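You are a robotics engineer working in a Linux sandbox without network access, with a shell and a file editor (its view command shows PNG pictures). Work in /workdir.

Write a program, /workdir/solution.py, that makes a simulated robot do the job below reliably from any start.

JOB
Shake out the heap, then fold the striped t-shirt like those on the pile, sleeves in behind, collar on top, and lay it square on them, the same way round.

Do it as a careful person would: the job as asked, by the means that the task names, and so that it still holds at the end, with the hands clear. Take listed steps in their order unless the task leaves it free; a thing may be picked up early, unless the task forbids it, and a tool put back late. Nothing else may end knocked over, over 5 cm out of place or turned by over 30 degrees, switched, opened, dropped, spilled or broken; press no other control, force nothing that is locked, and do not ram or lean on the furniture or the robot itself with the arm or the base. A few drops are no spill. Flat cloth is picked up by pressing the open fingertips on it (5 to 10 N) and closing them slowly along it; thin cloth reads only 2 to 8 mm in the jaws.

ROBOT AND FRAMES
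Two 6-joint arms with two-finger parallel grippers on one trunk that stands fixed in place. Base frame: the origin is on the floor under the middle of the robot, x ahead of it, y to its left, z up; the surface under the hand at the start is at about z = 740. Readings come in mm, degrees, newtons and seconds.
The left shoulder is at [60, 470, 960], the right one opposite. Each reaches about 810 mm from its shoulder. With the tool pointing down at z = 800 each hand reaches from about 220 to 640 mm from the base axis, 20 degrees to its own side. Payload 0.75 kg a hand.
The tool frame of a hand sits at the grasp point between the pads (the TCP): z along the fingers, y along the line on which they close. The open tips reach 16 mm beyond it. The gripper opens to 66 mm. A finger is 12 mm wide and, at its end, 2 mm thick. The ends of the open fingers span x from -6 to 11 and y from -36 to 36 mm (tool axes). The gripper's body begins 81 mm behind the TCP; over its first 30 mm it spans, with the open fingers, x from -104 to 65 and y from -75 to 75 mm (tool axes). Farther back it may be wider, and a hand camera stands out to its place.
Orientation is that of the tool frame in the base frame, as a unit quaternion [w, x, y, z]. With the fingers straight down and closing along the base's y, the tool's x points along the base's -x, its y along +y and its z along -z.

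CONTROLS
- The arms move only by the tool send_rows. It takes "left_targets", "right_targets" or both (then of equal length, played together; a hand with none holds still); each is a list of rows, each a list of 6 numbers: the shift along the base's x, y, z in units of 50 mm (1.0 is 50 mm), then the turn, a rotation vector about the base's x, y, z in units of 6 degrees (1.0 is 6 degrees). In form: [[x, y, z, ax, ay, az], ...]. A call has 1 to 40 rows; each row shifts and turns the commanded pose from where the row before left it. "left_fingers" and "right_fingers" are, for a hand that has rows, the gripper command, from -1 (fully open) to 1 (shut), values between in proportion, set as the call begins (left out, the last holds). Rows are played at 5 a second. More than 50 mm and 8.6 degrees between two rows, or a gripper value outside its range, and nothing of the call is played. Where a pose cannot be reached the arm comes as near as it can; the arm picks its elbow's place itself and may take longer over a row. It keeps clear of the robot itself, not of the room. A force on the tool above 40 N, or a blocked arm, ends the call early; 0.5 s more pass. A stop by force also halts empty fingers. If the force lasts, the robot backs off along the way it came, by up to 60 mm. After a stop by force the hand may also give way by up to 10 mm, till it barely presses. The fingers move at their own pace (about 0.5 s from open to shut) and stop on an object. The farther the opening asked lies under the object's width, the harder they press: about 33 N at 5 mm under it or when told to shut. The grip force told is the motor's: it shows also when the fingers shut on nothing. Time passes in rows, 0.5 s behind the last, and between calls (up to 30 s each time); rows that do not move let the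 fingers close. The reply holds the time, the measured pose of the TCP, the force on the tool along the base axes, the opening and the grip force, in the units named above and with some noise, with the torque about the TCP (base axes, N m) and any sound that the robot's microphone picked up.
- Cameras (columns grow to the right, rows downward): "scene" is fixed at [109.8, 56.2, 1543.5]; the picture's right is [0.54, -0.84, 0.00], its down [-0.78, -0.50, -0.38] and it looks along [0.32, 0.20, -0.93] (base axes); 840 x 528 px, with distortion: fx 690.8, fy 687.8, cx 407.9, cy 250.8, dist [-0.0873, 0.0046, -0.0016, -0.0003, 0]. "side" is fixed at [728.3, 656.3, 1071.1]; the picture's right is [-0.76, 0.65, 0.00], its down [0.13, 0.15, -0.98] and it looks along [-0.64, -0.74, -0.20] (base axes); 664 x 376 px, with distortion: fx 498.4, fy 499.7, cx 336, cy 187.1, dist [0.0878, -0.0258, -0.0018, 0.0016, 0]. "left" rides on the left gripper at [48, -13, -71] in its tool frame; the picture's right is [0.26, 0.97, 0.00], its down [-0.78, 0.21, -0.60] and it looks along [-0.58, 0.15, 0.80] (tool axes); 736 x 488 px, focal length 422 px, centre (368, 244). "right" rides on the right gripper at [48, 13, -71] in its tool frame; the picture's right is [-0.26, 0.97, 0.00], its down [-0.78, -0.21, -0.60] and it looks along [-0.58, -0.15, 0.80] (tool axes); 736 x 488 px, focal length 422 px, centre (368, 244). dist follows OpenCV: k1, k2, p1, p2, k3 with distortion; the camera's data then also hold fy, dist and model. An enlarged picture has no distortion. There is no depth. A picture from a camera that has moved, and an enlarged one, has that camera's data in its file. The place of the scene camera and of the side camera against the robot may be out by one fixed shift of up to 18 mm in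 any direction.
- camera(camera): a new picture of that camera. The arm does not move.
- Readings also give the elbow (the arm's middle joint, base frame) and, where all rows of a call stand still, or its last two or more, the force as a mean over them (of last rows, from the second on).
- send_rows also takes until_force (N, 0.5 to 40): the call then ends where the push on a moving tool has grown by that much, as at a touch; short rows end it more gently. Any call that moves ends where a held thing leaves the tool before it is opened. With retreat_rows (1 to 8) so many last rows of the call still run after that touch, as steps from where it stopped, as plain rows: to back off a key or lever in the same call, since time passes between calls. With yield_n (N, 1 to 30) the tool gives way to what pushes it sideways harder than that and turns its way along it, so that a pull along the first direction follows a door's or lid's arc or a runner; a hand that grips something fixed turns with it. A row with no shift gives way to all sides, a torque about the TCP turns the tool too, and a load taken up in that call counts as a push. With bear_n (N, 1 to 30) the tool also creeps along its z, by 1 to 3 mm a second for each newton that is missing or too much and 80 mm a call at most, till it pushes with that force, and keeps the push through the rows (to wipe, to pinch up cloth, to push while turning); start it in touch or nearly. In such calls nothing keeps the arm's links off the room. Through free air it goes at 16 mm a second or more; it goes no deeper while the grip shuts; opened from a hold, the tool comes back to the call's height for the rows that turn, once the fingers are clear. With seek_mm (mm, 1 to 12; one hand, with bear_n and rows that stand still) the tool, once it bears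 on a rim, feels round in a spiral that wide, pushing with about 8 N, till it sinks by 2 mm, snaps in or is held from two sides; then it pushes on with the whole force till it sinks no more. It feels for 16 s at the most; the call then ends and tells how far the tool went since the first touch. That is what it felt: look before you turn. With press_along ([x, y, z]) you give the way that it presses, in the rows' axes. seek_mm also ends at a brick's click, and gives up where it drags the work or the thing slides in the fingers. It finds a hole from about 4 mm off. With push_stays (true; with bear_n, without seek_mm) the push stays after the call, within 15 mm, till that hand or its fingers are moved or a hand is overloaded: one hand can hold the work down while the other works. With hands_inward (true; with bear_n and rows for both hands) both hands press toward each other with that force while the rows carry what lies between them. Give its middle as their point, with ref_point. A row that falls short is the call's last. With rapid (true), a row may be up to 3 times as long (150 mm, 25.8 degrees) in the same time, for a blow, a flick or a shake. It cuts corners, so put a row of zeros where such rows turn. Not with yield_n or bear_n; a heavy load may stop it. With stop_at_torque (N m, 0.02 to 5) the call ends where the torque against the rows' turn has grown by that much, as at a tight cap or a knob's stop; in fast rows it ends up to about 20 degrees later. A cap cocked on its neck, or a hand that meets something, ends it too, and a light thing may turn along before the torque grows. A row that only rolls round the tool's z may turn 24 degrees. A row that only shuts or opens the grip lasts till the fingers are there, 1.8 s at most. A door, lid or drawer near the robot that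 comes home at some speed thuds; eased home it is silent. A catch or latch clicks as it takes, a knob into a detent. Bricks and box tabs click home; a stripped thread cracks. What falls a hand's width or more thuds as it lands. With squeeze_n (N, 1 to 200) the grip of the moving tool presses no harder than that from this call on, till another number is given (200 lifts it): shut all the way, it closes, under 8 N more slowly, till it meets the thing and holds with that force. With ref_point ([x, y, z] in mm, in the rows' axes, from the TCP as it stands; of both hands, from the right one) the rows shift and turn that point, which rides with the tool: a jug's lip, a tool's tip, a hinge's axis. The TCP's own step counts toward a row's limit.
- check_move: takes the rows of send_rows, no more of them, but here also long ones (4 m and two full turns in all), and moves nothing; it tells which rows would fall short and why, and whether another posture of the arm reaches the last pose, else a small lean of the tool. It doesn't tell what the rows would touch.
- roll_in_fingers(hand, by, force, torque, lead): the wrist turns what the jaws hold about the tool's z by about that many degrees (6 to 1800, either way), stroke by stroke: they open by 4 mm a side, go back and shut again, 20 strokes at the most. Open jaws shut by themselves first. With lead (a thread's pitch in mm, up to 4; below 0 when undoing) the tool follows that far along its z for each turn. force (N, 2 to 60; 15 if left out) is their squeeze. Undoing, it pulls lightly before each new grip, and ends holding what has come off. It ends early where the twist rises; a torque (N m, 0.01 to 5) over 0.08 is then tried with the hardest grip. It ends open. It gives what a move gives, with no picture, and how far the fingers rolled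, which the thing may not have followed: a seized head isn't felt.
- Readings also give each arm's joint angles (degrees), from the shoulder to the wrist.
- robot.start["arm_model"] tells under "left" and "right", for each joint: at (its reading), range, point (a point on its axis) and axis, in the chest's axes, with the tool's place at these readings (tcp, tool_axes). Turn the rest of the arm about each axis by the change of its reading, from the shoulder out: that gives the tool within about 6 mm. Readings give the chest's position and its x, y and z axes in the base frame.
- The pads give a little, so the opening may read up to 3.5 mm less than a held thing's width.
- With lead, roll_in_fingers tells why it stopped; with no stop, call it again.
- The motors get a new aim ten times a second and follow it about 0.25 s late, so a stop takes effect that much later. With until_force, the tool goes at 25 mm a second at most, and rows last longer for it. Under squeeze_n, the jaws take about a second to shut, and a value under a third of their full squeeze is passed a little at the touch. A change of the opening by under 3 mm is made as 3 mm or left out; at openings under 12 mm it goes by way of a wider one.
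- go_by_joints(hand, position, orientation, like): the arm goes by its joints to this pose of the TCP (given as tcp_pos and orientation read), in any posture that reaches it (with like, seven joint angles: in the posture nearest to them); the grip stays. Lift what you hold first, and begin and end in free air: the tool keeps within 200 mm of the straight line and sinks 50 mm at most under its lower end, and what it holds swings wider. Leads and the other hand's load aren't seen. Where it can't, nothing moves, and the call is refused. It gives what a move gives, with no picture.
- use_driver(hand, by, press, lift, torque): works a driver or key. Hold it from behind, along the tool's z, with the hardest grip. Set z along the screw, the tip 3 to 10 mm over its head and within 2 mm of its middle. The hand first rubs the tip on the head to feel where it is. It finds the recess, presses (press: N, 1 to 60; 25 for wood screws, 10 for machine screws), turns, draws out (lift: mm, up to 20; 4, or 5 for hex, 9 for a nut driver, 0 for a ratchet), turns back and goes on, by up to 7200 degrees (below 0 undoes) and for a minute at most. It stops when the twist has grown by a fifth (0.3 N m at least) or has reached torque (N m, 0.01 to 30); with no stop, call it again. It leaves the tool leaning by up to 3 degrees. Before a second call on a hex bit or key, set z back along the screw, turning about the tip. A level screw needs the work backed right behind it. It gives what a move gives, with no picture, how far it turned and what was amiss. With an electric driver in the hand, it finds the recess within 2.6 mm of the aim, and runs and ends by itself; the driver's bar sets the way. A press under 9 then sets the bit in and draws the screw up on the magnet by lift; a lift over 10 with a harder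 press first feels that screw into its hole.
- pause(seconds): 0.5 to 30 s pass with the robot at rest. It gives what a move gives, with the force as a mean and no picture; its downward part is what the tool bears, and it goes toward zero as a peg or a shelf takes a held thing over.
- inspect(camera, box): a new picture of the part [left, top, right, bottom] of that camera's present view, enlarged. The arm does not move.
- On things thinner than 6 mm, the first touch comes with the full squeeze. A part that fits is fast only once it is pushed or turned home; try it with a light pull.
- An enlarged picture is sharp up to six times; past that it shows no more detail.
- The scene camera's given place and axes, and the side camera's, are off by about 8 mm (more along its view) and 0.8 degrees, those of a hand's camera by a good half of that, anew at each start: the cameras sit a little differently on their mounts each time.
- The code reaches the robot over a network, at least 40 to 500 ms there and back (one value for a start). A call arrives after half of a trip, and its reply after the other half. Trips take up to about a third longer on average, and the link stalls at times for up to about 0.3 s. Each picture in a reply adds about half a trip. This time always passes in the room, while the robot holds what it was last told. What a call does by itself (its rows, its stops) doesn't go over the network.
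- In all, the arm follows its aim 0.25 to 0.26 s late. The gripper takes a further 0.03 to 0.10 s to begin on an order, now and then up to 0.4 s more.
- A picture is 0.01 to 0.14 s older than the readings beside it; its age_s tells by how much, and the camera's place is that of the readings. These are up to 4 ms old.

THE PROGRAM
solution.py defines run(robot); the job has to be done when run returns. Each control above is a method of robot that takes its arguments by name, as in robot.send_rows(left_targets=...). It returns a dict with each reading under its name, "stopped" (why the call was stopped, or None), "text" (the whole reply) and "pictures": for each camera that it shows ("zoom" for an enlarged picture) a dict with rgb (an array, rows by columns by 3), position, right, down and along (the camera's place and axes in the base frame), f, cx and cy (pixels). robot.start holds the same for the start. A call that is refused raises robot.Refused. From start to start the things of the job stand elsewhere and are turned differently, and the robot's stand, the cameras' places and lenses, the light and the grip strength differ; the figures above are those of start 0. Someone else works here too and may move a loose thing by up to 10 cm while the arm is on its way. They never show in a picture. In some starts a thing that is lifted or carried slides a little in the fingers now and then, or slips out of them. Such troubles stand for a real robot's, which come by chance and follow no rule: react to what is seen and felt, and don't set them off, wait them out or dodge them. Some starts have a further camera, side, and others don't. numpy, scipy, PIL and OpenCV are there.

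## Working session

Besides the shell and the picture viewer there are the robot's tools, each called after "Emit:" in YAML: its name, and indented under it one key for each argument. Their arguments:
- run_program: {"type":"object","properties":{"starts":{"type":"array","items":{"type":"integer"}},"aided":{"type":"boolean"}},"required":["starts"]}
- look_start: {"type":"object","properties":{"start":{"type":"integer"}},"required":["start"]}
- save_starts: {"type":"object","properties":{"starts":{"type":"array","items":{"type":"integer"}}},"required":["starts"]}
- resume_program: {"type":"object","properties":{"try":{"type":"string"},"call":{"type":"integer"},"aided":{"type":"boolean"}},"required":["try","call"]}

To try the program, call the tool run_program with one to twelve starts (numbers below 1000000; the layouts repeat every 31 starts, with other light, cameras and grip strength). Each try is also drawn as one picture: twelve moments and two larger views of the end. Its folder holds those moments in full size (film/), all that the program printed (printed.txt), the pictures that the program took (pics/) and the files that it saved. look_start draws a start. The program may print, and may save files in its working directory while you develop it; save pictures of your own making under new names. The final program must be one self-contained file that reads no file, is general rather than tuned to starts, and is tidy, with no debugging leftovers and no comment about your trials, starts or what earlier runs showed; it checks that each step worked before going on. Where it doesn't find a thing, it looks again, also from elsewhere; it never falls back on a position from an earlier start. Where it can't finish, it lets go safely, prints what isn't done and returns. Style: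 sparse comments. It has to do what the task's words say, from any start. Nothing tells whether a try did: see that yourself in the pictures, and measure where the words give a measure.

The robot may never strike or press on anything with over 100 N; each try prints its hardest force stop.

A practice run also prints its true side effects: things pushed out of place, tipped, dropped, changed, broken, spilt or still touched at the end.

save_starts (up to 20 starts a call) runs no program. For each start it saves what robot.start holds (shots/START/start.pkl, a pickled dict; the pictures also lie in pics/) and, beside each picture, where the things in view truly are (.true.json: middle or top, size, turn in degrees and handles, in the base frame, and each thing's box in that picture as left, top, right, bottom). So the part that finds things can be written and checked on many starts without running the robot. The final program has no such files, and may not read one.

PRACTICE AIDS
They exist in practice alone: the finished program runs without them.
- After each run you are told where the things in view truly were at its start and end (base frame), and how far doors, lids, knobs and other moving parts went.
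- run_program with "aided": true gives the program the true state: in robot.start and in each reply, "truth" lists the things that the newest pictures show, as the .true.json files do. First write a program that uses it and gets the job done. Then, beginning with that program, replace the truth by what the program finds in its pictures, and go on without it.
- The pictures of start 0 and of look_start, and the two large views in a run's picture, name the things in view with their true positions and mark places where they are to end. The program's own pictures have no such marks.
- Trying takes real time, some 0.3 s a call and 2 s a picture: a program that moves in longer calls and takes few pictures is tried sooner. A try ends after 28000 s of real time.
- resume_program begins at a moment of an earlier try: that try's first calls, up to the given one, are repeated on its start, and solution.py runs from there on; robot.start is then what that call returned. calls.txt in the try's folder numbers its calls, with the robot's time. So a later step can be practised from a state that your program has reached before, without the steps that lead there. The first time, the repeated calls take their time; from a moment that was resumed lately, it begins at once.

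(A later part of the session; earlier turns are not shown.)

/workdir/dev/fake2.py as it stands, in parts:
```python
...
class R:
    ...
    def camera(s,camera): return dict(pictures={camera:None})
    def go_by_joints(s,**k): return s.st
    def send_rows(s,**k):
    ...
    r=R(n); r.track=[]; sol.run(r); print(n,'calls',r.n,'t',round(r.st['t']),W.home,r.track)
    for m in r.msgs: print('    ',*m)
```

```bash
        """
        arms = self.arms

        def at(aim, *spot):
            return hang_over(Frame(top(-91), top.angle + np.degrees(aim / 200), top.origin[2]), *spot)

        while hem > -45 and np.linalg.norm(at(hem, 206, 280)["right"][0] - shoulder("right")) > 803:
            hem -= 3
        arms.path([at(hem, 206, 280), at(hem, 206, 234)], step=35)
        arms.say('over'); log('  aim %.0f %.0f' % (hem, collar))  #D
        self.check_hold()
        sag = {h: UP * (arms.aim[h][0] - arms.pose(h)[0])[2] for h in HANDS}
        course = (at(hem, 206, 208), at(hem, 98, 88), at(collar, 38, 45, 54, -95, 36), at(collar, 0, 22, 57, -85, 30))
        arms.path([{h: (tip + sag[h], rot) for h, (tip, rot) in poses.items()} for poses in course], step=35)
        arms.say('placed')  #D

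    def lift_halves(self):
        self.arms.path([hang_over(self.pile, -53, 55, 54, -95, 36), hang_over(self.pile, 20, 130)], step=35)

    def see_halves(self):
        """How far left of the pile's middle the hem half and the collar half of the laid shirt lie."""
        view, pile = View(self.picture("scene"), PILE_TOP + 18, self.shift), self.pile
        shirt = view.largest(view.shirt, "shirt", 3000)
        stations, collar = np.arange(30, 90, 8), collar_offset(view, pile, 75)
        marks = {} if collar is None else {"collar": collar}
        for hand, edge in zip(HANDS, edges(SPOTS[shirt], pile, stations).T):
            seen = [y * SIDE[hand] for x, y in zip(stations, edge) if view.shows(pile(x, y + 10 * SIDE[hand]), 5)]
            if seen:
                marks[hand] = (np.percentile(seen, 75) - PILE[1] / 2) * SIDE[hand]
        log('  marks', {k: round(v) for k, v in marks.items()}, 'end %.0f' % pile.local(SPOTS[shirt])[:, 0].max())  #D
        known = list(marks.values()) or [0.0]
        left, right = marks.get("left", max(known)), marks.get("right", min(known))
        middle, play = (left + right) / 2, max(0.0, (left - right) / 2 - 6)
        if len(known) < 2:  # one mark alone may only mean a narrow or a wide shirt
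            return np.full(2, middle - np.clip(middle, -10, 10))
        aside = marks.get("collar", middle) - middle
        apart = np.clip(aside, -play, play)
        return np.array([middle - apart, middle + 0.4 * apart + 0.6 * aside])

    def stack(self):
        """Lift the strip by its middle, so that it folds in half, and lay it on the pile, anew while it lies askew."""
        shirt = self.strip()[0]
        middle = Frame(shirt(-226), shirt.angle)
        self.pinch(grips_across(middle), opening=62, wanted=3.0)
        self.arms.path([hang_over(middle, 30, 70, 54, -90, 20), hang_over(middle, 50, 335)], step=35)
        self.arms.say('up')  #D
        self.check_hold()
        aims = np.zeros(2)
        for slack in (10, 11, 15, np.inf):
            self.lay_halves(self.pile, *aims)
            off = self.see_halves()
            log('  off', off)  #D
            if abs(off).max() < slack:
                break
            aims = np.clip(aims - 0.8 * off, -30, 30)
            self.lift_halves()
        self.stacked = True
        self.release(HANDS, 26)

    def lies_square(self):
        """Whether the folded shirt has the pile's size, covers it and shows its collar in the middle of the far end."""
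        self.arms.move(PARK)
        self.arms.say('bundle'); self.picture('scene')  #D
        try: self.picture('side')  #D
        except self.robot.Refused: pass  #D
        view = self.look_down(self.pile(up=460), PILE_TOP + 12)
        shirt, both = (self.pile.local(SPOTS[view.largest(mask, "folded shirt")])
                       for mask in (view.shirt, morph(view.shirt | view.red, cv2.MORPH_CLOSE, 14)))
        (low, high), rim = (np.percentile(points, [0.1, 99.9], axis=0) for points in (shirt, both))
        collar = collar_offset(view, Frame(self.pile(*(low + high) / 2), self.pile.angle), 60)
        log('BUNDLE', self.pile, 'size', high - low, 'bare', *(rim - (low, high)), 'collar', collar, 'fill %.2f' % (len(shirt) * 4 / np.prod(high - low)))  #D
        if not hasattr(self, 'forced'): self.forced = True; return False  #D
        return True  #D
        return abs(high - low - PILE).max() < 25 and abs(rim - (low, high)).max() < 25 and collar is not None and abs(collar) < 25

    def take_off(self):
        """Lift a badly folded shirt from the pile by its fold and lay it on the table."""
        self.pinch(grips_across(Frame(self.pile(-82), self.pile.angle, PILE_TOP + 5)), opening=50, wanted=3.0)
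        self.stacked = False
        self.lift_halves()
        self.arms.move(hang_over(self.pile, 60, 285), step=35)
        beside = Frame((420, self.pile.origin[1] - 280), 0)
        self.arms.move(hang_over(beside, 60, 355), step=35)
        self.lay_halves(beside)
        self.release(HANDS, 26)

'''+s[b:]
a=s.index('    def hang_over('); b=s.index('    def lay_halves(')
s=s[:a]+s[b:]
s=s.replace('''def reaches(hand''','''def hang_over(frame, ahead, up, apart=48, yaw=-110, lean=45):
    """Both hands close together and leaning apart, turned no farther to the right than the wrists allow."""
    spin = turned(UP * np.radians(max(0.0, -2 - frame.angle)))
    return {h: (tip, spin @ rot) for h, (tip, rot) in pair(frame, ahead, apart, up, yaw, lean, 80).items()}


def grips_across(frame):
    """Grips on both sides of a frame's origin that raise one ridge across it."""
    return {"left": (frame(0, 54), (frame.angle + 90, -5)), "right": (frame(0, -54), (frame.angle - 90, -28))}


def reaches(hand''')
a=s.index('    def fold_and_stack(')
s=s[:a]+'''    def fold_and_stack(self):
        if self.stacked:
            self.attempt(self.take_off, tries=2)
        self.attempt(self.make_room)
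        self.attempt(self.shake_out)
        self.attempt(self.spread)
        for hand in HANDS:
            self.attempt(self.fold_side, hand, tries=2)
        self.attempt(self.fetch_pile, tries=4)
        self.attempt(self.stack, tries=2)


def run(robot):
    job, neat = Job(robot), False
    job.park_by_joints()
    for remaining in reversed(range(ROUNDS)):
        with suppress(Trouble):
            job.fold_and_stack()
            neat = job.attempt(job.lies_square)
        if neat or job.stacked and remaining < 3:
            break
    if not job.stacked:
        print("Not done: the shirt is not folded and on the pile.")
    elif not neat:
        print("Not done: the shirt is on the pile, but not seen to lie neat and square on it.")
    try:
        if job.home:
            job.attempt(job.put_pile_back)
    except Trouble as trouble:
        print(f"Not done: the pile is not back in its place, as {trouble}.")
'''
s=s.replace('HOLDS = 1.3\n','HOLDS = 1.3\nROUNDS = 4\n')
open(T,'w').write(s)
E
dev/mk.sh; python3 -m pyflakes solution.py 2>/dev/null | head; sed -i "s/elif who in('stack','s1','lay_on_pile'): W.shirt=None/elif who=='stack': W.shirt=None\n    elif who=='take_off': W.shirt=rect(F((420,y),0),112,95); W.narrow=1/; s/elif len(hands)==1: d=/elif len(hands)==1: d=/" dev/fake2.py; python3 - <<'E'
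s=open('/workdir/dev/fake2.py').read()
s=s.replace("    elif who=='shake_out': W.shirt=","    elif who=='shake_out' and getattr(W,'narrow',0): W.narrow=0; W.shirt=[(250,y+95),(250,y-95),(640,y-90),(640,y+90)]\n    elif who=='shake_out': W.shirt=")
s=s.replace("sol.Job.see_halves=lambda self:np.array([-9.,9.])*W.sg","sol.Job.see_halves=lambda self:np.array([-12.,12.])*W.sg")
open('/workdir/dev/fake2.py','w').write(s)
E
python3 dev/fake2.py 2 4 26 27 2>&1 | cut -c1-330
```

```text
spread: the hem's corners are still folded under
2 calls 165 t 397 (315,447 @6.0) [(333,218 @-3.8), (341,379 @2.7), (344,213 @1.4), (321,416 @2.0), (316,446 @10.6)]
     3 ['_send', 'look_closely', 'shake_out', 'attempt'] {'gap': (6,), 'margin': (-292, 'r', 426, 364, 864, 'lean', 7)}
     4 ['_send', 'pinch', 'shake_out', 'attempt'] {'margin': (-299, 'r', 427, 423, 728, 'lean', 20), 'pile': (-11, 'r', 419, 414, 709, 'lean', 20), 'low': (754, 'l', 442, -288, 684, 'lean', 20)}
     5 ['_send', 'fingers', 'pinch', 'shake_out', 'attempt'] {'margin': (-289, 'r', 419, 414, 709, 'lean', 20), 'low': (754, 'l', 442, -288, 684, 'lean', 20), 'pile': (-11, 'r', 419, 414, 709, 'lean', 20)}
     6 ['_send', 'shake_out', 'attempt', 'fold_and_stack'] {'margin': (-289, 'r', 419, 414, 809, 'lean', 20)}
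     7 ['_send', 'shake', 'shake_out', 'attempt'] {'margin': (-202, 'r', 371, 253, 1166, 'lean', 25)}
     8 ['_send', 'shake_out', 'attempt', 'fold_and_stack'] {'margin': (-194, 'r', 476, 253, 748, 'lean', 10)}
     9 ['_send', 'fingers', 'release', 'release', 'shake_out'] {'margin': (-194, 'r', 476, 253, 748, 'lean', 10)}
     10 ['_send', 'release', 'release'] {'margin': (-202, 'r', 476, 253, 858, 'lean', 10)}
     11 ['_send', 'look', 'find_shirt'] {'margin': (-173, 'r', 459, 224, 875, 'lean', 9), 'gap': (2,)}
     12 ['_send', 'look_closely', 'hem_corners', 'spread'] {'gap': (5,), 'margin': (-190, 'r', 171, 304, 866, 'lean', 1), 'plate': (-8, 'l', 225, -266, 741, 'lean', 1)}
     13 ['_send', 'pinch', 'spread', 'attempt'] {'margin': (-208, 'r', 205, 325, 771, 'lean', 1), 'plate': (-40, 'r', 205, 325, 709, 'lean', 1), 'pile': (-5, 'r', 205, 325, 709, 'lean', 1)}
     14 ['_send', 'fingers', 'pinch', 'spread', 'attempt'] {'margin': (-208, 'r', 205, 325, 709, 'lean', 1), 'plate': (-40, 'r', 205, 325, 709, 'lean', 1), 'pile': (-5, 'r', 205, 325, 709, 'lean', 1)}
     15 ['_send', 'spread', 'attempt', 'fold_and_stack'] {'margin': (-273, 'r', 378, 326, 1196, 'lean', 32), 'plate': (-5, 'r', 220, 325, 744, 'lean', 1)}
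     16 ['_send', 'shake', 'spread', 'attempt'] {'margin': (-262, 'r', 391, 326, 1236, 'lean', 42)}
     17 ['_send', 'spread', 'attempt'] {'margin': (-259, 'r', 430, 326, 1230, 'lean', 46)}
     18 ['_send', 'wait', 'spread', 'attempt', 'fold_and_stack'] {'margin': (-246, 'r', 586, 326, 1206, 'lean', 67)}
     19 ['_send', 'spread', 'attempt', 'fold_and_stack'] {'margin': (-274, 'r', 495, 326, 1046, 'lean', 25), 'plate': (-21, 'l', 229, -288, 713, 'lean', 1)}
     20 ['_send', 'fingers', 'release', 'release', 'spread'] {'margin': (-203, 'r', 175, 326, 738, 'lean', 1), 'plate': (-21, 'l', 229, -288, 713, 'lean', 1)}
     21 ['_send', 'release', 'release'] {'margin': (-210, 'r', 175, 326, 848, 'lean', 1)}
     22 ['_send', 'look', 'spread'] {'margin': (-179, 'r', 183, 290, 865, 'lean', 1), 'gap': (5,)}
     23 ['_send', 'pinch', 'fold_side', 'attempt'] {'gap': (7,), 'margin': (-418, 'r', 206, 538, 807, 'lean', 2), 'low': (733, 'l', 589, -344, 684, 'lean', 32), 'plate': (-43, 'r', 206, 538, 709, 'lean', 2), 'pile': (-5, 'r', 206, 538, 709, 'lean', 2)}
     24 ['_send', 'fingers', 'pinch', 'fold_side', 'attempt'] {'margin': (-414, 'r', 206, 538, 709, 'lean', 2), 'low': (733, 'l', 589, -344, 684, 'lean', 32), 'plate': (-43, 'r', 206, 538, 709, 'lean', 2), 'pile': (-5, 'r', 206, 538, 709, 'lean', 2)}
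     25 ['_send', 'fold_side', 'attempt', 'fold_and_stack'] {'margin': (-422, 'r', 205, 483, 761, 'lean', 17), 'low': (752, 'l', 589, -359, 703, 'lean', 32), 'plate': (-24, 'r', 206, 533, 734, 'lean', 7)}
     26 ['_send', 'fingers', 'release', 'release', 'fold_side'] {'margin': (-422, 'r', 206, 533, 734, 'lean', 7), 'plate': (-24, 'r', 206, 533, 734, 'lean', 7)}
     27 ['_send', 'release', 'release'] {'margin': (-422, 'r', 206, 533, 771, 'lean', 7)}
     28 ['_send', 'look', 'fold_side'] {'margin': (-380, 'r', 210, 493, 857, 'lean', 6), 'gap': (5,)}
     29 ['_send', 'pinch', 'fold_side', 'attempt'] {'gap': (8,), 'margin': (-388, 'l', 258, -500, 694, 'lean', 2), 'pile': (-18, 'r', 533, 375, 709, 'lean', 32)}
     30 ['_send', 'fingers', 'pinch', 'fold_side', 'attempt'] {'margin': (-386, 'l', 258, -500, 684, 'lean', 2), 'pile': (-18, 'r', 533, 375, 709, 'lean', 32)}
     31 ['_send', 'fold_side', 'attempt', 'fold_and_stack'] {'margin': (-396, 'l', 259, -470, 723, 'lean', 12), 'pile': (-10, 'r', 534, 390, 728, 'lean', 32), 'plate': (-4, 'l', 258, -495, 709, 'lean', 8)}
     32 ['_send', 'fingers', 'release', 'release', 'fold_side'] {'margin': (-395, 'l', 258, -495, 709, 'lean', 8), 'plate': (-4, 'l', 258, -495, 709, 'lean', 8)}
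     33 ['_send', 'release', 'release'] {'margin': (-394, 'l', 258, -495, 746, 'lean', 8)}
     34 ['_send', 'look', 'fold_side'] {'margin': (-350, 'l', 262, -455, 832, 'lean', 7), 'gap': (8,)}
     40 ['_send', 'push_board', 'push', 'fetch_pile'] {'margin': (-12, 'l', 332, -92, 697, 'lean', 8)}
     41 ['_send', 'push_board', 'push', 'fetch_pile'] {'margin': (-14, 'l', 332, -52, 921, 'lean', 1), 'gap': (19,)}
     44 ['_send', 'pinch', 'stack', 'attempt'] {'gap': (6,), 'margin': (-286, 'l', 403, -366, 821, 'lean', 5), 'pile': (-45, 'r', 349, 404, 709, 'lean', 28), 'low': (746, 'r', 349, 404, 709, 'lean', 28)}
     45 ['_send', 'fingers', 'pinch', 'stack', 'attempt'] {'margin': (-285, 'l', 403, -366, 684, 'lean', 5), 'low': (746, 'r', 349, 404, 709, 'lean', 28), 'pile': (-45, 'r', 349, 404, 709, 'lean', 28)}
     46 ['_send', 'stack', 'attempt', 'fold_and_stack'] {'margin': (-269, 'l', 413, -366, 710, 'lean', 10), 'pile': (-33, 'r', 359, 404, 735, 'lean', 26), 'j7': (0, 'r', 399, 410, 1051, 'lean', 45)}
     47 ['_send', 'lay_halves', 'stack', 'attempt'] {'margin': (-363, 'r', 381, 622, 1021, 'lean', 60), 'j7': (-4, 'r', 389, 531, 1060, 'lean', 48)}
     48 ['_send', 'lay_halves', 'stack', 'attempt'] {'margin': (-386, 'r', 175, 620, 832, 'lean', 30), 'j7': (-5, 'r', 213, 622, 855, 'lean', 36)}
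     49 ['_send', 'lift_halves', 'stack', 'attempt'] {'margin': (-379, 'r', 194, 621, 837, 'lean', 33), 'j7': (-5, 'r', 213, 622, 842, 'lean', 36)}
     50 ['_send', 'lay_halves', 'stack', 'attempt'] {'margin': (-378, 'r', 319, 627, 967, 'lean', 47), 'j7': (2, 'r', 335, 628, 992, 'lean', 52)}
     51 ['_send', 'lay_halves', 'stack', 'attempt'] {'margin': (-386, 'r', 172, 620, 832, 'lean', 30), 'j7': (-5, 'r', 211, 620, 855, 'lean', 36)}
     52 ['_send', 'lift_halves', 'stack', 'attempt'] {'margin': (-379, 'r', 193, 621, 837, 'lean', 33), 'j7': (-5, 'r', 213, 622, 842, 'lean', 36)}
     53 ['_send', 'lay_halves', 'stack', 'attempt'] {'margin': (-380, 'r', 320, 631, 967, 'lean', 48), 'j7': (1, 'r', 353, 636, 1017, 'lean', 59)}
     54 ['_send', 'lay_halves', 'stack', 'attempt'] {'margin': (-386, 'r', 170, 621, 832, 'lean', 30), 'j7': (-5, 'r', 208, 619, 855, 'lean', 36)}
     55 ['_send', 'fingers', 'release', 'release', 'stack'] {'margin': (-386, 'r', 170, 621, 832, 'lean', 30), 'j7': (3, 'r', 170, 621, 832, 'lean', 30)}
     56 ['_send', 'release', 'release'] {'margin': (-399, 'r', 170, 621, 942, 'lean', 30), 'j7': (3, 'r', 170, 621, 869, 'lean', 30)}
     57 ['_send', 'lies_square', 'attempt'] {'margin': (-364, 'r', 176, 578, 949, 'lean', 29), 'gap': (6,)}
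     58 ['_send', 'look_down', 'lies_square'] {'gap': (1,), 'margin': (-82, 'l', 315, -234, 1127, 'lean', 47)}
     59 ['_send', 'pinch', 'take_off', 'attempt'] {'margin': (-406, 'r', 184, 623, 922, 'lean', 28), 'gap': (8,), 'j7': (1, 'r', 184, 623, 843, 'lean', 28), 'plate': (-13, 'r', 184, 623, 785, 'lean', 28)}
     60 ['_send', 'fingers', 'pinch', 'take_off', 'attempt'] {'margin': (-395, 'r', 184, 623, 785, 'lean', 28), 'plate': (-13, 'r', 184, 623, 785, 'lean', 28), 'j7': (1, 'r', 184, 623, 785, 'lean', 28)}
     61 ['_send', 'lift_halves', 'take_off', 'attempt'] {'margin': (-389, 'r', 192, 623, 799, 'lean', 30), 'plate': (-10, 'r', 192, 623, 799, 'lean', 30), 'j7': (-5, 'r', 213, 622, 842, 'lean', 36)}
     62 ['_send', 'take_off', 'attempt'] {'margin': (-379, 'r', 302, 625, 979, 'lean', 45), 'j7': (4, 'r', 302, 625, 979, 'lean', 45)}
     63 ['_send', 'take_off', 'attempt'] {'margin': (-342, 'r', 337, 593, 1072, 'lean', 57), 'j7': (-5, 'r', 379, 469, 1072, 'lean', 51)}
     64 ['_send', 'lay_halves', 'take_off', 'attempt'] {'margin': (-284, 'l', 530, -437, 948, 'lean', 45), 'j7': (5, 'r', 440, 346, 1046, 'lean', 45)}
     65 ['_send', 'lay_halves', 'take_off', 'attempt'] {'margin': (-284, 'l', 530, -437, 948, 'lean', 45), 'j7': (4, 'r', 368, 346, 828, 'lean', 45), 'pile': (-17, 'r', 270, 337, 761, 'lean', 30)}
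     66 ['_send', 'fingers', 'release', 'release', 'take_off'] {'margin': (-225, 'l', 324, -428, 761, 'lean', 30), 'pile': (-17, 'r', 270, 337, 761, 'lean', 30)}
     67 ['_send', 'release', 'release'] {'margin': (-231, 'l', 324, -428, 871, 'lean', 30)}
     68 ['_send', 'look', 'see_pile'] {'margin': (-201, 'l', 324, -387, 883, 'lean', 28), 'gap': (4,)}
     69 ['_send', 'push_board', 'push'] {'gap': (6,), 'margin': (-284, 'l', 322, -363, 891, 'lean', 1)}
     70 ['_send', 'push_board', 'push', 'make_room'] {'margin': (-302, 'l', 322, -363, 831, 'lean', 8)}
     71 ['_send', 'push_board', 'push', 'make_room'] {'margin': (-299, 'l', 322, -363, 697, 'lean', 8)}
     72 ['_send', 'push_board', 'push', 'make_room'] {'margin': (-141, 'l', 327, -189, 841, 'lean', 8)}
     near shirt 21
     73 ['_send', 'look', 'see_pile'] {'margin': (-98, 'l', 326, -147, 935, 'lean', 1), 'gap': (6,)}
     75 ['_send', 'look_closely', 'shake_out', 'attempt'] {'gap': (2,), 'margin': (-268, 'r', 487, 286, 866, 'lean', 2)}
     76 ['_send', 'pinch', 'shake_out', 'attempt'] {'margin': (-282, 'l', 509, -413, 703, 'lean', 32), 'low': (733, 'l', 501, -405, 684, 'lean', 32), 'pile': (1, 'r', 447, 314, 709, 'lean', 8)}
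     77 ['_send', 'fingers', 'pinch', 'shake_out', 'attempt'] {'margin': (-272, 'l', 501, -405, 684, 'lean', 32), 'low': (733, 'l', 501, -405, 684, 'lean', 32), 'pile': (1, 'r', 447, 314, 709, 'lean', 8)}
     78 ['_send', 'shake_out', 'attempt', 'fold_and_stack'] {'margin': (-270, 'l', 501, -405, 717, 'lean', 32)}
     79 ['_send', 'shake', 'shake_out', 'attempt'] {'margin': (-252, 'r', 371, 372, 1166, 'lean', 38)}
     80 ['_send', 'shake_out', 'attempt', 'fold_and_stack'] {'margin': (-258, 'l', 610, -354, 723, 'lean', 38), 'pile': (-4, 'r', 556, 372, 748, 'lean', 38)}
     81 ['_send', 'fingers', 'release', 'release', 'shake_out'] {'margin': (-258, 'l', 610, -354, 723, 'lean', 38), 'pile': (-4, 'r', 556, 372, 748, 'lean', 38)}
     82 ['_send', 'release', 'release'] {'margin': (-256, 'l', 610, -354, 833, 'lean', 38)}
     83 ['_send', 'look', 'find_shirt'] {'margin': (-223, 'l', 590, -319, 847, 'lean', 36), 'gap': (9,)}
     84 ['_send', 'look_closely', 'hem_corners', 'spread'] {'gap': (7,), 'margin': (-241, 'r', 171, 356, 866, 'lean', 1), 'plate': (-8, 'l', 225, -338, 741, 'lean', 1)}
     85 ['_send', 'pinch', 'spread', 'attempt'] {'margin': (-259, 'r', 205, 377, 709, 'lean', 1), 'plate': (-40, 'r', 205, 377, 709, 'lean', 1), 'pile': (-5, 'r', 205, 377, 709, 'lean', 1)}
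     86 ['_send', 'fingers', 'pinch', 'spread', 'attempt'] {'margin': (-259, 'r', 205, 377, 709, 'lean', 1), 'plate': (-40, 'r', 205, 377, 709, 'lean', 1), 'pile': (-5, 'r', 205, 377, 709, 'lean', 1)}
     87 ['_send', 'spread', 'attempt', 'fold_and_stack'] {'margin': (-304, 'r', 365, 378, 1156, 'lean', 29), 'plate': (-5, 'r', 220, 377, 744, 'lean', 1)}
     88 ['_send', 'shake', 'spread', 'attempt'] {'margin': (-284, 'r', 391, 378, 1236, 'lean', 48)}
     89 ['_send', 'spread', 'attempt'] {'margin': (-279, 'r', 430, 378, 1230, 'lean', 52)}
     90 ['_send', 'wait', 'spread', 'attempt', 'fold_and_stack'] {'margin': (-267, 'r', 586, 378, 1206, 'lean', 75)}
     91 ['_send', 'spread', 'attempt', 'fold_and_stack'] {'margin': (-306, 'r', 465, 378, 1016, 'lean', 23), 'plate': (-21, 'l', 229, -340, 713, 'lean', 1)}
     92 ['_send', 'fingers', 'release', 'release', 'spread'] {'margin': (-255, 'r', 175, 378, 738, 'lean', 1), 'plate': (-21, 'l', 229, -340, 713, 'lean', 1)}
     93 ['_send', 'release', 'release'] {'margin': (-261, 'r', 175, 378, 848, 'lean', 1)}
     94 ['_send', 'fingers', 'let_go', 'attempt', 'fold_and_stack'] {'margin': (-261, 'r', 175, 378, 848, 'lean', 1)}
     95 ['_send', 'let_go', 'attempt'] {'margin': (-247, 'l', 229, -340, 931, 'lean', 1)}
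     96 ['_send', 'let_go', 'attempt'] {'margin': (-281, 'r', 175, 378, 956, 'lean', 1)}
     97 ['_send', 'let_go', 'attempt'] {'margin': (-213, 'l', 237, -300, 939, 'lean', 1)}
     98 ['_send', 'let_go', 'attempt'] {'margin': (-246, 'r', 183, 338, 964, 'lean', 1), 'gap': (7,)}
     101 ['_send', 'look_closely', 'shake_out', 'attempt'] {'gap': (8,), 'margin': (-230, 'r', 571, 288, 869, 'lean', 27)}
     102 ['_send', 'pinch', 'shake_out', 'attempt'] {'margin': (-278, 'r', 555, 319, 728, 'lean', 30), 'pile': (-44, 'r', 552, 317, 722, 'lean', 30), 'low': (716, 'l', 599, -275, 684, 'lean', 30)}
     103 ['_send', 'fingers', 'pinch', 'shake_out', 'attempt'] {'margin': (-270, 'r', 546, 314, 709, 'lean', 30), 'low': (716, 'l', 599, -275, 684, 'lean', 30), 'pile': (-41, 'r', 546, 314, 709, 'lean', 30)}
     104 ['_send', 'shake_out', 'attempt', 'fold_and_stack'] {'margin': (-268, 'r', 546, 314, 809, 'lean', 30), 'low': (749, 'l', 599, -275, 717, 'lean', 30), 'pile': (-37, 'r', 546, 314, 742, 'lean', 30)}
     105 ['_send', 'shake', 'shake_out', 'attempt'] {'margin': (-245, 'r', 371, 306, 1166, 'lean', 25)}
     106 ['_send', 'shake_out', 'attempt', 'fold_and_stack'] {'margin': (-273, 'l', 579, -288, 752, 'lean', 11)}
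     107 ['_send', 'fingers', 'release', 'release', 'shake_out'] {'margin': (-271, 'l', 610, -288, 723, 'lean', 17)}
     108 ['_send', 'release', 'release'] {'margin': (-271, 'l', 610, -288, 760, 'lean', 17)}
     109 ['_send', 'look', 'find_shirt'] {'margin': (-231, 'l', 588, -255, 848, 'lean', 19), 'gap': (1,)}
     110 ['_send', 'look_closely', 'hem_corners', 'spread'] {'gap': (6,), 'margin': (-183, 'r', 171, 296, 866, 'lean', 1), 'plate': (-8, 'l', 225, -278, 741, 'lean', 1)}
     111 ['_send', 'pinch', 'spread', 'attempt'] {'margin': (-200, 'r', 205, 317, 709, 'lean', 1), 'plate': (-40, 'r', 205, 317, 709, 'lean', 1), 'pile': (-5, 'r', 205, 317, 709, 'lean', 1)}
     112 ['_send', 'fingers', 'pinch', 'spread', 'attempt'] {'margin': (-200, 'r', 205, 317, 709, 'lean', 1), 'plate': (-40, 'r', 205, 317, 709, 'lean', 1), 'pile': (-5, 'r', 205, 317, 709, 'lean', 1)}
     113 ['_send', 'spread', 'attempt', 'fold_and_stack'] {'margin': (-273, 'r', 378, 326, 1196, 'lean', 32), 'plate': (-5, 'r', 220, 317, 744, 'lean', 1)}
     114 ['_send', 'shake', 'spread', 'attempt'] {'margin': (-262, 'r', 391, 326, 1236, 'lean', 42)}
     115 ['_send', 'spread', 'attempt'] {'margin': (-259, 'r', 430, 326, 1230, 'lean', 46)}
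     116 ['_send', 'wait', 'spread', 'attempt', 'fold_and_stack'] {'margin': (-246, 'r', 586, 326, 1206, 'lean', 67)}
     117 ['_send', 'spread', 'attempt', 'fold_and_stack'] {'margin': (-274, 'r', 495, 326, 1046, 'lean', 25), 'plate': (-21, 'l', 229, -288, 713, 'lean', 1)}
< truncated lines 109-506 >
...ease', 'release'] {'margin': (-421, 'r', 265, 646, 869, 'lean', 32)}
     62 ['_send', 'lies_square', 'attempt'] {'margin': (-368, 'r', 270, 603, 943, 'lean', 39), 'gap': (7,)}
     63 ['_send', 'look_down', 'lies_square'] {'margin': (-80, 'l', 333, -219, 1132, 'lean', 47), 'gap': (13,)}
     64 ['_send', 'pinch', 'take_off', 'attempt'] {'margin': (-437, 'r', 280, 647, 689, 'lean', 28), 'gap': (16,), 'j7': (3, 'r', 280, 647, 826, 'lean', 31), 'low': (725, 'r', 280, 647, 689, 'lean', 28)}
     65 ['_send', 'fingers', 'pinch', 'take_off', 'attempt'] {'margin': (-437, 'r', 280, 647, 689, 'lean', 28), 'low': (725, 'r', 280, 647, 689, 'lean', 28), 'j7': (4, 'r', 280, 647, 689, 'lean', 28)}
     66 ['_send', 'lift_halves', 'take_off', 'attempt'] {'margin': (-431, 'r', 286, 647, 700, 'lean', 30), 'low': (732, 'r', 286, 647, 700, 'lean', 30), 'j7': (-4, 'r', 358, 645, 796, 'lean', 43)}
     67 ['_send', 'take_off', 'attempt'] {'margin': (-406, 'r', 390, 644, 852, 'lean', 46), 'j7': (-3, 'r', 398, 643, 883, 'lean', 48)}
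     68 ['_send', 'take_off', 'attempt'] {'margin': (-361, 'r', 430, 610, 976, 'lean', 59), 'j7': (-4, 'r', 438, 580, 975, 'lean', 58)}
     69 ['_send', 'lay_halves', 'take_off', 'attempt'] {'margin': (-269, 'l', 523, -422, 953, 'lean', 46)}
     70 ['_send', 'lay_halves', 'take_off', 'attempt'] {'margin': (-268, 'l', 523, -422, 948, 'lean', 46), 'j7': (5, 'l', 415, -422, 828, 'lean', 46), 'pile': (-17, 'r', 343, 357, 761, 'lean', 30)}
     71 ['_send', 'fingers', 'release', 'release', 'take_off'] {'margin': (-209, 'l', 317, -413, 761, 'lean', 30), 'pile': (-17, 'r', 343, 357, 761, 'lean', 30)}
     72 ['_send', 'release', 'release'] {'margin': (-214, 'l', 317, -413, 871, 'lean', 30)}
     73 ['_send', 'look', 'see_pile'] {'margin': (-185, 'l', 317, -372, 883, 'lean', 28), 'gap': (11,)}
     74 ['_send', 'push_board', 'push'] {'gap': (6,), 'margin': (-281, 'l', 348, -349, 896, 'lean', 1)}
     75 ['_send', 'push_board', 'push', 'make_room'] {'margin': (-297, 'l', 348, -350, 836, 'lean', 8)}
     76 ['_send', 'push_board', 'push', 'make_room'] {'margin': (-293, 'l', 348, -350, 702, 'lean', 8)}
     77 ['_send', 'push_board', 'push', 'make_room'] {'margin': (-135, 'l', 348, -173, 846, 'lean', 8), 'gap': (5,)}
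     near shirt 16
     78 ['_send', 'look', 'see_pile'] {'margin': (-93, 'l', 344, -132, 940, 'lean', 1), 'gap': (7,)}
     80 ['_send', 'look_closely', 'shake_out', 'attempt'] {'gap': (2,), 'margin': (-317, 'r', 560, 306, 670, 'lean', 2)}
     81 ['_send', 'pinch', 'shake_out', 'attempt'] {'margin': (-333, 'r', 529, 341, 631, 'lean', 8), 'pile': (-18, 'r', 519, 334, 612, 'lean', 8), 'low': (700, 'r', 519, 334, 612, 'lean', 8)}
     82 ['_send', 'fingers', 'pinch', 'shake_out', 'attempt'] {'margin': (-325, 'r', 519, 334, 612, 'lean', 8), 'low': (700, 'r', 519, 334, 612, 'lean', 8), 'pile': (-18, 'r', 519, 334, 612, 'lean', 8)}
     83 ['_send', 'shake_out', 'attempt', 'fold_and_stack'] {'margin': (-321, 'r', 519, 334, 646, 'lean', 8), 'low': (734, 'r', 519, 334, 646, 'lean', 8), 'pile': (-18, 'r', 519, 334, 679, 'lean', 8)}
     84 ['_send', 'shake', 'shake_out', 'attempt'] {'margin': (-265, 'r', 444, 403, 1070, 'lean', 38)}
     85 ['_send', 'shake_out', 'attempt', 'fold_and_stack'] {'margin': (-316, 'r', 629, 403, 652, 'lean', 38), 'pile': (-25, 'r', 536, 403, 738, 'lean', 38), 'low': (689, 'r', 629, 403, 652, 'lean', 38)}
     86 ['_send', 'fingers', 'release', 'release', 'shake_out'] {'margin': (-316, 'r', 629, 403, 652, 'lean', 38), 'low': (689, 'r', 629, 403, 652, 'lean', 38)}
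     87 ['_send', 'release', 'release'] {'margin': (-311, 'r', 629, 403, 688, 'lean', 38), 'low': (726, 'r', 629, 403, 688, 'lean', 38)}
     88 ['_send', 'look', 'find_shirt'] {'margin': (-272, 'r', 609, 368, 776, 'lean', 36), 'gap': (15,)}
     89 ['_send', 'look_closely', 'hem_corners', 'spread'] {'gap': (7,), 'margin': (-277, 'r', 244, 385, 670, 'lean', 1), 'plate': (-4, 'r', 244, 385, 736, 'lean', 1), 'pile': (-45, 'r', 244, 385, 670, 'lean', 1)}
     90 ['_send', 'pinch', 'spread', 'attempt'] {'margin': (-312, 'r', 278, 406, 613, 'lean', 1), 'pile': (-79, 'r', 278, 406, 613, 'lean', 1), 'low': (709, 'r', 278, 406, 613, 'lean', 1)}
     91 ['_send', 'fingers', 'pinch', 'spread', 'attempt'] {'margin': (-312, 'r', 278, 406, 613, 'lean', 1), 'low': (709, 'r', 278, 406, 613, 'lean', 1), 'pile': (-79, 'r', 278, 406, 613, 'lean', 1)}
     92 ['_send', 'spread', 'attempt', 'fold_and_stack'] {'margin': (-312, 'r', 308, 406, 683, 'lean', 1), 'low': (744, 'r', 293, 406, 648, 'lean', 1), 'pile': (-66, 'r', 293, 406, 648, 'lean', 1)}
     93 ['_send', 'shake', 'spread', 'attempt'] {'margin': (-280, 'r', 464, 397, 1139, 'lean', 48)}
     94 ['_send', 'spread', 'attempt'] {'margin': (-287, 'r', 659, 397, 1109, 'lean', 75)}
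     95 ['_send', 'wait', 'spread', 'attempt', 'fold_and_stack'] {'margin': (-287, 'r', 659, 397, 1109, 'lean', 75)}
     96 ['_send', 'spread', 'attempt', 'fold_and_stack'] {'margin': (-331, 'r', 537, 397, 919, 'lean', 23), 'pile': (-73, 'r', 248, 397, 642, 'lean', 1), 'plate': (-28, 'l', 222, -323, 718, 'lean', 1), 'low': (738, 'r', 248, 397, 642, 'lean', 1)}
     97 ['_send', 'fingers', 'release', 'release', 'spread'] {'margin': (-293, 'r', 248, 397, 642, 'lean', 1), 'plate': (-28, 'l', 222, -323, 718, 'lean', 1), 'low': (738, 'r', 248, 397, 642, 'lean', 1), 'pile': (-73, 'r', 248, 397, 642, 'lean', 1)}
     98 ['_send', 'release', 'release'] {'margin': (-289, 'r', 248, 397, 678, 'lean', 1), 'plate': (-2, 'r', 248, 397, 678, 'lean', 1), 'pile': (-36, 'r', 248, 397, 678, 'lean', 1)}
     99 ['_send', 'fingers', 'let_go', 'attempt', 'fold_and_stack'] {'margin': (-287, 'r', 248, 397, 752, 'lean', 1)}
     100 ['_send', 'let_go', 'attempt'] {'margin': (-231, 'l', 222, -323, 936, 'lean', 1)}
     101 ['_send', 'let_go', 'attempt'] {'margin': (-294, 'r', 248, 397, 860, 'lean', 1)}
     102 ['_send', 'let_go', 'attempt'] {'margin': (-197, 'l', 230, -283, 944, 'lean', 1)}
     103 ['_send', 'let_go', 'attempt'] {'margin': (-259, 'r', 256, 357, 868, 'lean', 1), 'gap': (10,)}
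     106 ['_send', 'look_closely', 'shake_out', 'attempt'] {'margin': (-284, 'r', 644, 308, 673, 'lean', 27), 'gap': (9,), 'low': (716, 'r', 644, 308, 673, 'lean', 27)}
     107 ['_send', 'pinch', 'shake_out', 'attempt'] {'margin': (-339, 'r', 628, 340, 632, 'lean', 30), 'low': (644, 'r', 618, 334, 613, 'lean', 30)}
     108 ['_send', 'fingers', 'pinch', 'shake_out', 'attempt'] {'margin': (-332, 'r', 618, 334, 613, 'lean', 30), 'low': (644, 'r', 618, 334, 613, 'lean', 30)}
     109 ['_send', 'shake_out', 'attempt', 'fold_and_stack'] {'margin': (-327, 'r', 618, 334, 646, 'lean', 30), 'low': (677, 'r', 618, 334, 646, 'lean', 30), 'pile': (-7, 'r', 605, 334, 740, 'lean', 28)}
     110 ['_send', 'shake', 'shake_out', 'attempt'] {'margin': (-256, 'r', 444, 337, 1070, 'lean', 25)}
     111 ['_send', 'shake_out', 'attempt', 'fold_and_stack'] {'margin': (-332, 'r', 629, 337, 652, 'lean', 16), 'low': (727, 'r', 629, 337, 652, 'lean', 16)}
     112 ['_send', 'fingers', 'release', 'release', 'shake_out'] {'margin': (-332, 'r', 629, 337, 652, 'lean', 16), 'low': (727, 'r', 629, 337, 652, 'lean', 16)}
     113 ['_send', 'release', 'release'] {'margin': (-326, 'r', 629, 337, 688, 'lean', 16)}
     114 ['_send', 'look', 'find_shirt'] {'margin': (-282, 'r', 607, 305, 777, 'lean', 18), 'gap': (12,)}
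     115 ['_send', 'look_closely', 'hem_corners', 'spread'] {'gap': (12,), 'margin': (-219, 'r', 244, 325, 670, 'lean', 1), 'plate': (-4, 'r', 244, 325, 736, 'lean', 1), 'pile': (-45, 'r', 244, 325, 670, 'lean', 1)}
     116 ['_send', 'pinch', 'spread', 'attempt'] {'margin': (-254, 'r', 278, 346, 613, 'lean', 1), 'pile': (-90, 'r', 278, 346, 622, 'lean', 1), 'low': (709, 'r', 278, 346, 613, 'lean', 1)}
     117 ['_send', 'fingers', 'pinch', 'spread', 'attempt'] {'margin': (-254, 'r', 278, 346, 613, 'lean', 1), 'low': (709, 'r', 278, 346, 613, 'lean', 1), 'pile': (-90, 'r', 278, 346, 613, 'lean', 1)}
     118 ['_send', 'spread', 'attempt', 'fold_and_stack'] {'margin': (-273, 'r', 437, 347, 1059, 'lean', 26), 'low': (744, 'r', 293, 346, 648, 'lean', 1), 'pile': (-67, 'r', 293, 346, 648, 'lean', 1)}
     119 ['_send', 'shake', 'spread', 'attempt'] {'margin': (-258, 'r', 464, 347, 1139, 'lean', 42)}
     120 ['_send', 'spread', 'attempt'] {'margin': (-264, 'r', 659, 347, 1109, 'lean', 67)}
     121 ['_send', 'wait', 'spread', 'attempt', 'fold_and_stack'] {'margin': (-264, 'r', 659, 347, 1109, 'lean', 67)}
     122 ['_send', 'spread', 'attempt', 'fold_and_stack'] {'margin': (-299, 'r', 568, 347, 949, 'lean', 25), 'pile': (-73, 'r', 248, 347, 642, 'lean', 1), 'plate': (-28, 'l', 222, -273, 718, 'lean', 1), 'low': (738, 'r', 248, 347, 642, 'lean', 1)}
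     123 ['_send', 'fingers', 'release', 'release', 'spread'] {'margin': (-244, 'r', 248, 347, 642, 'lean', 1), 'plate': (-28, 'l', 222, -273, 718, 'lean', 1), 'low': (738, 'r', 248, 347, 642, 'lean', 1), 'pile': (-73, 'r', 248, 347, 642, 'lean', 1)}
     124 ['_send', 'release', 'release'] {'margin': (-241, 'r', 248, 347, 678, 'lean', 1), 'plate': (-2, 'r', 248, 347, 678, 'lean', 1), 'pile': (-36, 'r', 248, 347, 678, 'lean', 1)}
     125 ['_send', 'look', 'spread'] {'margin': (-206, 'r', 256, 311, 769, 'lean', 1), 'gap': (9,)}
     126 ['_send', 'pinch', 'fold_side', 'attempt'] {'gap': (10,), 'margin': (-457, 'r', 279, 558, 622, 'lean', 2), 'pile': (-9, 'r', 279, 558, 612, 'lean', 2), 'low': (708, 'r', 279, 558, 612, 'lean', 2)}
     127 ['_send', 'fingers', 'pinch', 'fold_side', 'attempt'] {'margin': (-455, 'r', 279, 558, 612, 'lean', 2), 'low': (708, 'r', 279, 558, 612, 'lean', 2), 'pile': (-9, 'r', 279, 558, 612, 'lean', 2)}
     128 ['_send', 'fold_side', 'attempt', 'fold_and_stack'] {'margin': (-459, 'r', 279, 553, 638, 'lean', 7), 'low': (727, 'r', 279, 553, 638, 'lean', 7), 'pile': (-42, 'r', 278, 513, 670, 'lean', 2)}
     129 ['_send', 'fingers', 'release', 'release', 'fold_side'] {'margin': (-459, 'r', 279, 553, 638, 'lean', 7), 'low': (727, 'r', 279, 553, 638, 'lean', 7), 'pile': (-7, 'r', 279, 553, 638, 'lean', 7)}
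     130 ['_send', 'release', 'release'] {'margin': (-456, 'r', 279, 553, 674, 'lean', 7), 'pile': (-7, 'r', 279, 553, 674, 'lean', 7)}
     131 ['_send', 'look', 'fold_side'] {'margin': (-406, 'r', 283, 514, 761, 'lean', 6), 'gap': (13,)}
     132 ['_send', 'pinch', 'fold_side', 'attempt'] {'margin': (-373, 'l', 251, -485, 699, 'lean', 2), 'gap': (9,), 'low': (661, 'r', 606, 395, 612, 'lean', 32), 'plate': (-1, 'l', 251, -485, 689, 'lean', 2)}
     133 ['_send', 'fingers', 'pinch', 'fold_side', 'attempt'] {'margin': (-370, 'l', 251, -485, 689, 'lean', 2), 'plate': (-1, 'l', 251, -485, 689, 'lean', 2), 'low': (661, 'r', 606, 395, 612, 'lean', 32)}
     134 ['_send', 'fold_side', 'attempt', 'fold_and_stack'] {'margin': (-411, 'r', 594, 560, 769, 'lean', 54), 'plate': (-10, 'l', 251, -480, 714, 'lean', 8), 'low': (681, 'r', 606, 410, 632, 'lean', 32)}
     135 ['_send', 'fingers', 'release', 'release', 'fold_side'] {'margin': (-379, 'l', 251, -480, 714, 'lean', 8), 'plate': (-10, 'l', 251, -480, 714, 'lean', 8), 'low': (691, 'r', 606, 400, 637, 'lean', 27)}
     136 ['_send', 'release', 'release'] {'margin': (-379, 'l', 251, -480, 751, 'lean', 8), 'plate': (-7, 'l', 251, -480, 751, 'lean', 8), 'low': (727, 'r', 606, 400, 674, 'lean', 27)}
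     137 ['_send', 'look', 'fold_side'] {'margin': (-335, 'l', 255, -440, 837, 'lean', 7), 'gap': (9,)}
     142 ['_send', 'push_board', 'push', 'fetch_pile'] {'margin': (-1, 'l', 330, -82, 702, 'lean', 8)}
     143 ['_send', 'push_board', 'push', 'fetch_pile'] {'gap': (4,), 'margin': (-2, 'l', 330, -37, 926, 'lean', 1)}
     144 ['_send', 'look', 'see_pile'] {'gap': (12,)}
     146 ['_send', 'pinch', 'stack', 'attempt'] {'gap': (6,), 'margin': (-283, 'r', 422, 425, 613, 'lean', 28), 'pile': (-30, 'r', 422, 425, 613, 'lean', 28), 'low': (649, 'r', 422, 425, 613, 'lean', 28)}
     147 ['_send', 'fingers', 'pinch', 'stack', 'attempt'] {'margin': (-283, 'r', 422, 425, 613, 'lean', 28), 'low': (649, 'r', 422, 425, 613, 'lean', 28), 'pile': (-30, 'r', 422, 425, 613, 'lean', 28)}
     148 ['_send', 'stack', 'attempt', 'fold_and_stack'] {'margin': (-304, 'r', 452, 425, 690, 'lean', 20), 'low': (681, 'r', 432, 425, 638, 'lean', 26), 'pile': (-26, 'r', 432, 425, 638, 'lean', 26), 'j7': (5, 'l', 446, -357, 1031, 'lean', 46)}
     149 ['_send', 'lay_halves', 'stack', 'attempt'] {'margin': (-390, 'r', 481, 636, 925, 'lean', 63), 'j7': (-5, 'r', 480, 602, 968, 'lean', 60)}
     150 ['_send', 'lay_halves', 'stack', 'attempt'] {'margin': (-424, 'r', 275, 643, 832, 'lean', 30), 'j7': (-5, 'r', 353, 644, 884, 'lean', 43)}
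     151 ['_send', 'lift_halves', 'stack', 'attempt'] {'margin': (-418, 'r', 288, 643, 803, 'lean', 32), 'j7': (-4, 'r', 362, 644, 796, 'lean', 43)}
     152 ['_send', 'lay_halves', 'stack', 'attempt'] {'margin': (-410, 'r', 403, 644, 846, 'lean', 46), 'j7': (-4, 'r', 403, 644, 846, 'lean', 46)}
     153 ['_send', 'lay_halves', 'stack', 'attempt'] {'margin': (-423, 'r', 272, 644, 832, 'lean', 30), 'j7': (-5, 'r', 354, 647, 884, 'lean', 43)}
     154 ['_send', 'lift_halves', 'stack', 'attempt'] {'margin': (-418, 'r', 286, 644, 803, 'lean', 32), 'j7': (-4, 'r', 362, 644, 796, 'lean', 43)}
     155 ['_send', 'lay_halves', 'stack', 'attempt'] {'margin': (-409, 'r', 403, 646, 846, 'lean', 46), 'j7': (-5, 'r', 403, 646, 846, 'lean', 46)}
     156 ['_send', 'lay_halves', 'stack', 'attempt'] {'margin': (-423, 'r', 270, 644, 832, 'lean', 30), 'j7': (-5, 'r', 400, 654, 922, 'lean', 55)}
     157 ['_send', 'fingers', 'release', 'release', 'stack'] {'margin': (-423, 'r', 270, 644, 832, 'lean', 30)}
     158 ['_send', 'release', 'release'] {'margin': (-420, 'r', 270, 644, 869, 'lean', 32)}
     159 ['_send', 'lies_square', 'attempt'] {'margin': (-367, 'r', 274, 601, 943, 'lean', 39), 'gap': (7,)}
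     160 ['_send', 'look_down', 'lies_square'] {'margin': (-83, 'l', 338, -220, 1132, 'lean', 47), 'gap': (13,)}
     161 ['_send', 'push_board', 'push'] {'margin': (-266, 'l', 307, -347, 896, 'lean', 1), 'gap': (3,)}
     162 ['_send', 'push_board', 'push', 'move_pile'] {'margin': (-282, 'l', 307, -347, 836, 'lean', 8)}
     163 ['_send', 'push_board', 'push', 'move_pile'] {'margin': (-279, 'l', 307, -347, 702, 'lean', 8)}
     164 ['_send', 'push_board', 'push', 'move_pile'] {'margin': (-81, 'l', 425, -68, 846, 'lean', 8), 'gap': (5,)}
     165 ['_send', 'push_board', 'push'] {'margin': (-101, 'l', 498, -56, 896, 'lean', 1), 'gap': (15,)}
     166 ['_send', 'push_board', 'push', 'move_pile'] {'margin': (-113, 'l', 498, -56, 836, 'lean', 8)}
     167 ['_send', 'push_board', 'push', 'move_pile'] {'margin': (-109, 'l', 498, -56, 702, 'lean', 8)}
     168 ['_send', 'push_board', 'push', 'move_pile'] {'margin': (-65, 'l', 489, 3, 846, 'lean', 8), 'gap': (18,)}
     169 ['_send', 'push_board', 'push'] {'margin': (-21, 'l', 470, 38, 922, 'lean', 1)}
```

```bash
cd /workdir; python3 - <<'E'
s=open('/workdir/dev/fake2.py').read()
s=s.replace("    def go_by_joints(s,**k): return s.st","    def go_by_joints(s,hand,position,orientation,**k): s.st=dict(s.st,**{hand+'_tcp_pos':position,hand+'_orientation':orientation}); return s.st")
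s=s.replace("for m in r.msgs: print('    ',*m)","for m in r.msgs[:7]: print('    ',*m)")
open('/workdir/dev/fake2.py','w').write(s)
E
python3 dev/fake2.py 2 4 26 27 2>&1 | cut -c1-200 | head -40
```

```text
spread: the hem's corners are still folded under
2 calls 161 t 387 (315,447 @6.0) [(346,211 @-1.6), (350,387 @-3.0), (345,221 @-0.8), (309,443 @8.0)]
     65 ['_send', 'lay_halves', 'take_off', 'attempt'] {'pile': (-8, 'l', 367, -17, 784, 'lean', 36)}
     66 ['_send', 'fingers', 'release', 'release', 'take_off'] {'pile': (-7, 'l', 329, -14, 761, 'lean', 30)}
     near shirt 24
     85 ['_send', 'pinch', 'spread', 'attempt'] {'gap': (8,)}
     86 ['_send', 'fingers', 'pinch', 'spread', 'attempt'] {'gap': (8,)}
     87 ['_send', 'spread', 'attempt', 'fold_and_stack'] {'gap': (2,)}
     91 ['_send', 'spread', 'attempt', 'fold_and_stack'] {'gap': (5,)}
spread: the hem's corners are still folded under
4 calls 177 t 426 (388,488 @-16.0) [(379,442 @0.1), (341,218 @6.3), (346,386 @2.5), (346,218 @-1.8), (393,459 @-5.9), (387,484 @-18.5)]
     77 ['_send', 'lay_halves', 'take_off', 'attempt'] {'pile': (-10, 'l', 329, -8, 761, 'lean', 30)}
     78 ['_send', 'fingers', 'release', 'release', 'take_off'] {'pile': (-10, 'l', 329, -8, 761, 'lean', 30)}
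     near shirt 19
     97 ['_send', 'pinch', 'spread', 'attempt'] {'gap': (8,)}
     98 ['_send', 'fingers', 'pinch', 'spread', 'attempt'] {'gap': (8,)}
     99 ['_send', 'spread', 'attempt', 'fold_and_stack'] {'gap': (2,)}
     103 ['_send', 'spread', 'attempt', 'fold_and_stack'] {'gap': (5,)}
spread: the hem's corners are still folded under
26 calls 177 t 427 (364,568 @16.0) [(378,509 @-2.1), (344,233 @-6.4), (341,387 @1.5), (328,227 @-4.7), (378,493 @-2.4), (368,566 @15.0)]
     71 ['_send', 'pinch', 'take_off', 'attempt'] {'j7': (5, 'r', 250, 195, 906, 'lean', 33)}
     72 ['_send', 'fingers', 'pinch', 'take_off', 'attempt'] {'j7': (6, 'r', 250, 195, 809, 'lean', 29)}
     77 ['_send', 'lay_halves', 'take_off', 'attempt'] {'pile': (-14, 'l', 329, 14, 762, 'lean', 30)}
     78 ['_send', 'fingers', 'release', 'release', 'take_off'] {'pile': (-14, 'l', 329, 14, 762, 'lean', 30)}
     near shirt 11
     97 ['_send', 'pinch', 'spread', 'attempt'] {'gap': (4,)}
     98 ['_send', 'fingers', 'pinch', 'spread', 'attempt'] {'gap': (4,)}
spread: the hem's corners are still folded under
27 calls 174 t 427 (398,440 @24.0) [(361,525 @-1.0), (343,214 @-3.7), (335,388 @-1.1), (338,211 @1.7), (381,556 @8.1), (386,480 @18.8), (399,435 @24.7)]
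     70 ['_send', 'lay_halves', 'take_off', 'attempt'] {'pile': (-9, 'l', 347, -12, 773, 'lean', 33)}
     71 ['_send', 'fingers', 'release', 'release', 'take_off'] {'pile': (-8, 'l', 329, -10, 762, 'lean', 30)}
     near shirt 21
     90 ['_send', 'pinch', 'spread', 'attempt'] {'gap': (4,)}
     91 ['_send', 'fingers', 'pinch', 'spread', 'attempt'] {'gap': (4,)}
     92 ['_send', 'spread', 'attempt', 'fold_and_stack'] {'gap': (4,)}
     96 ['_send', 'spread', 'attempt', 'fold_and_stack'] {'gap': (9,)}
```

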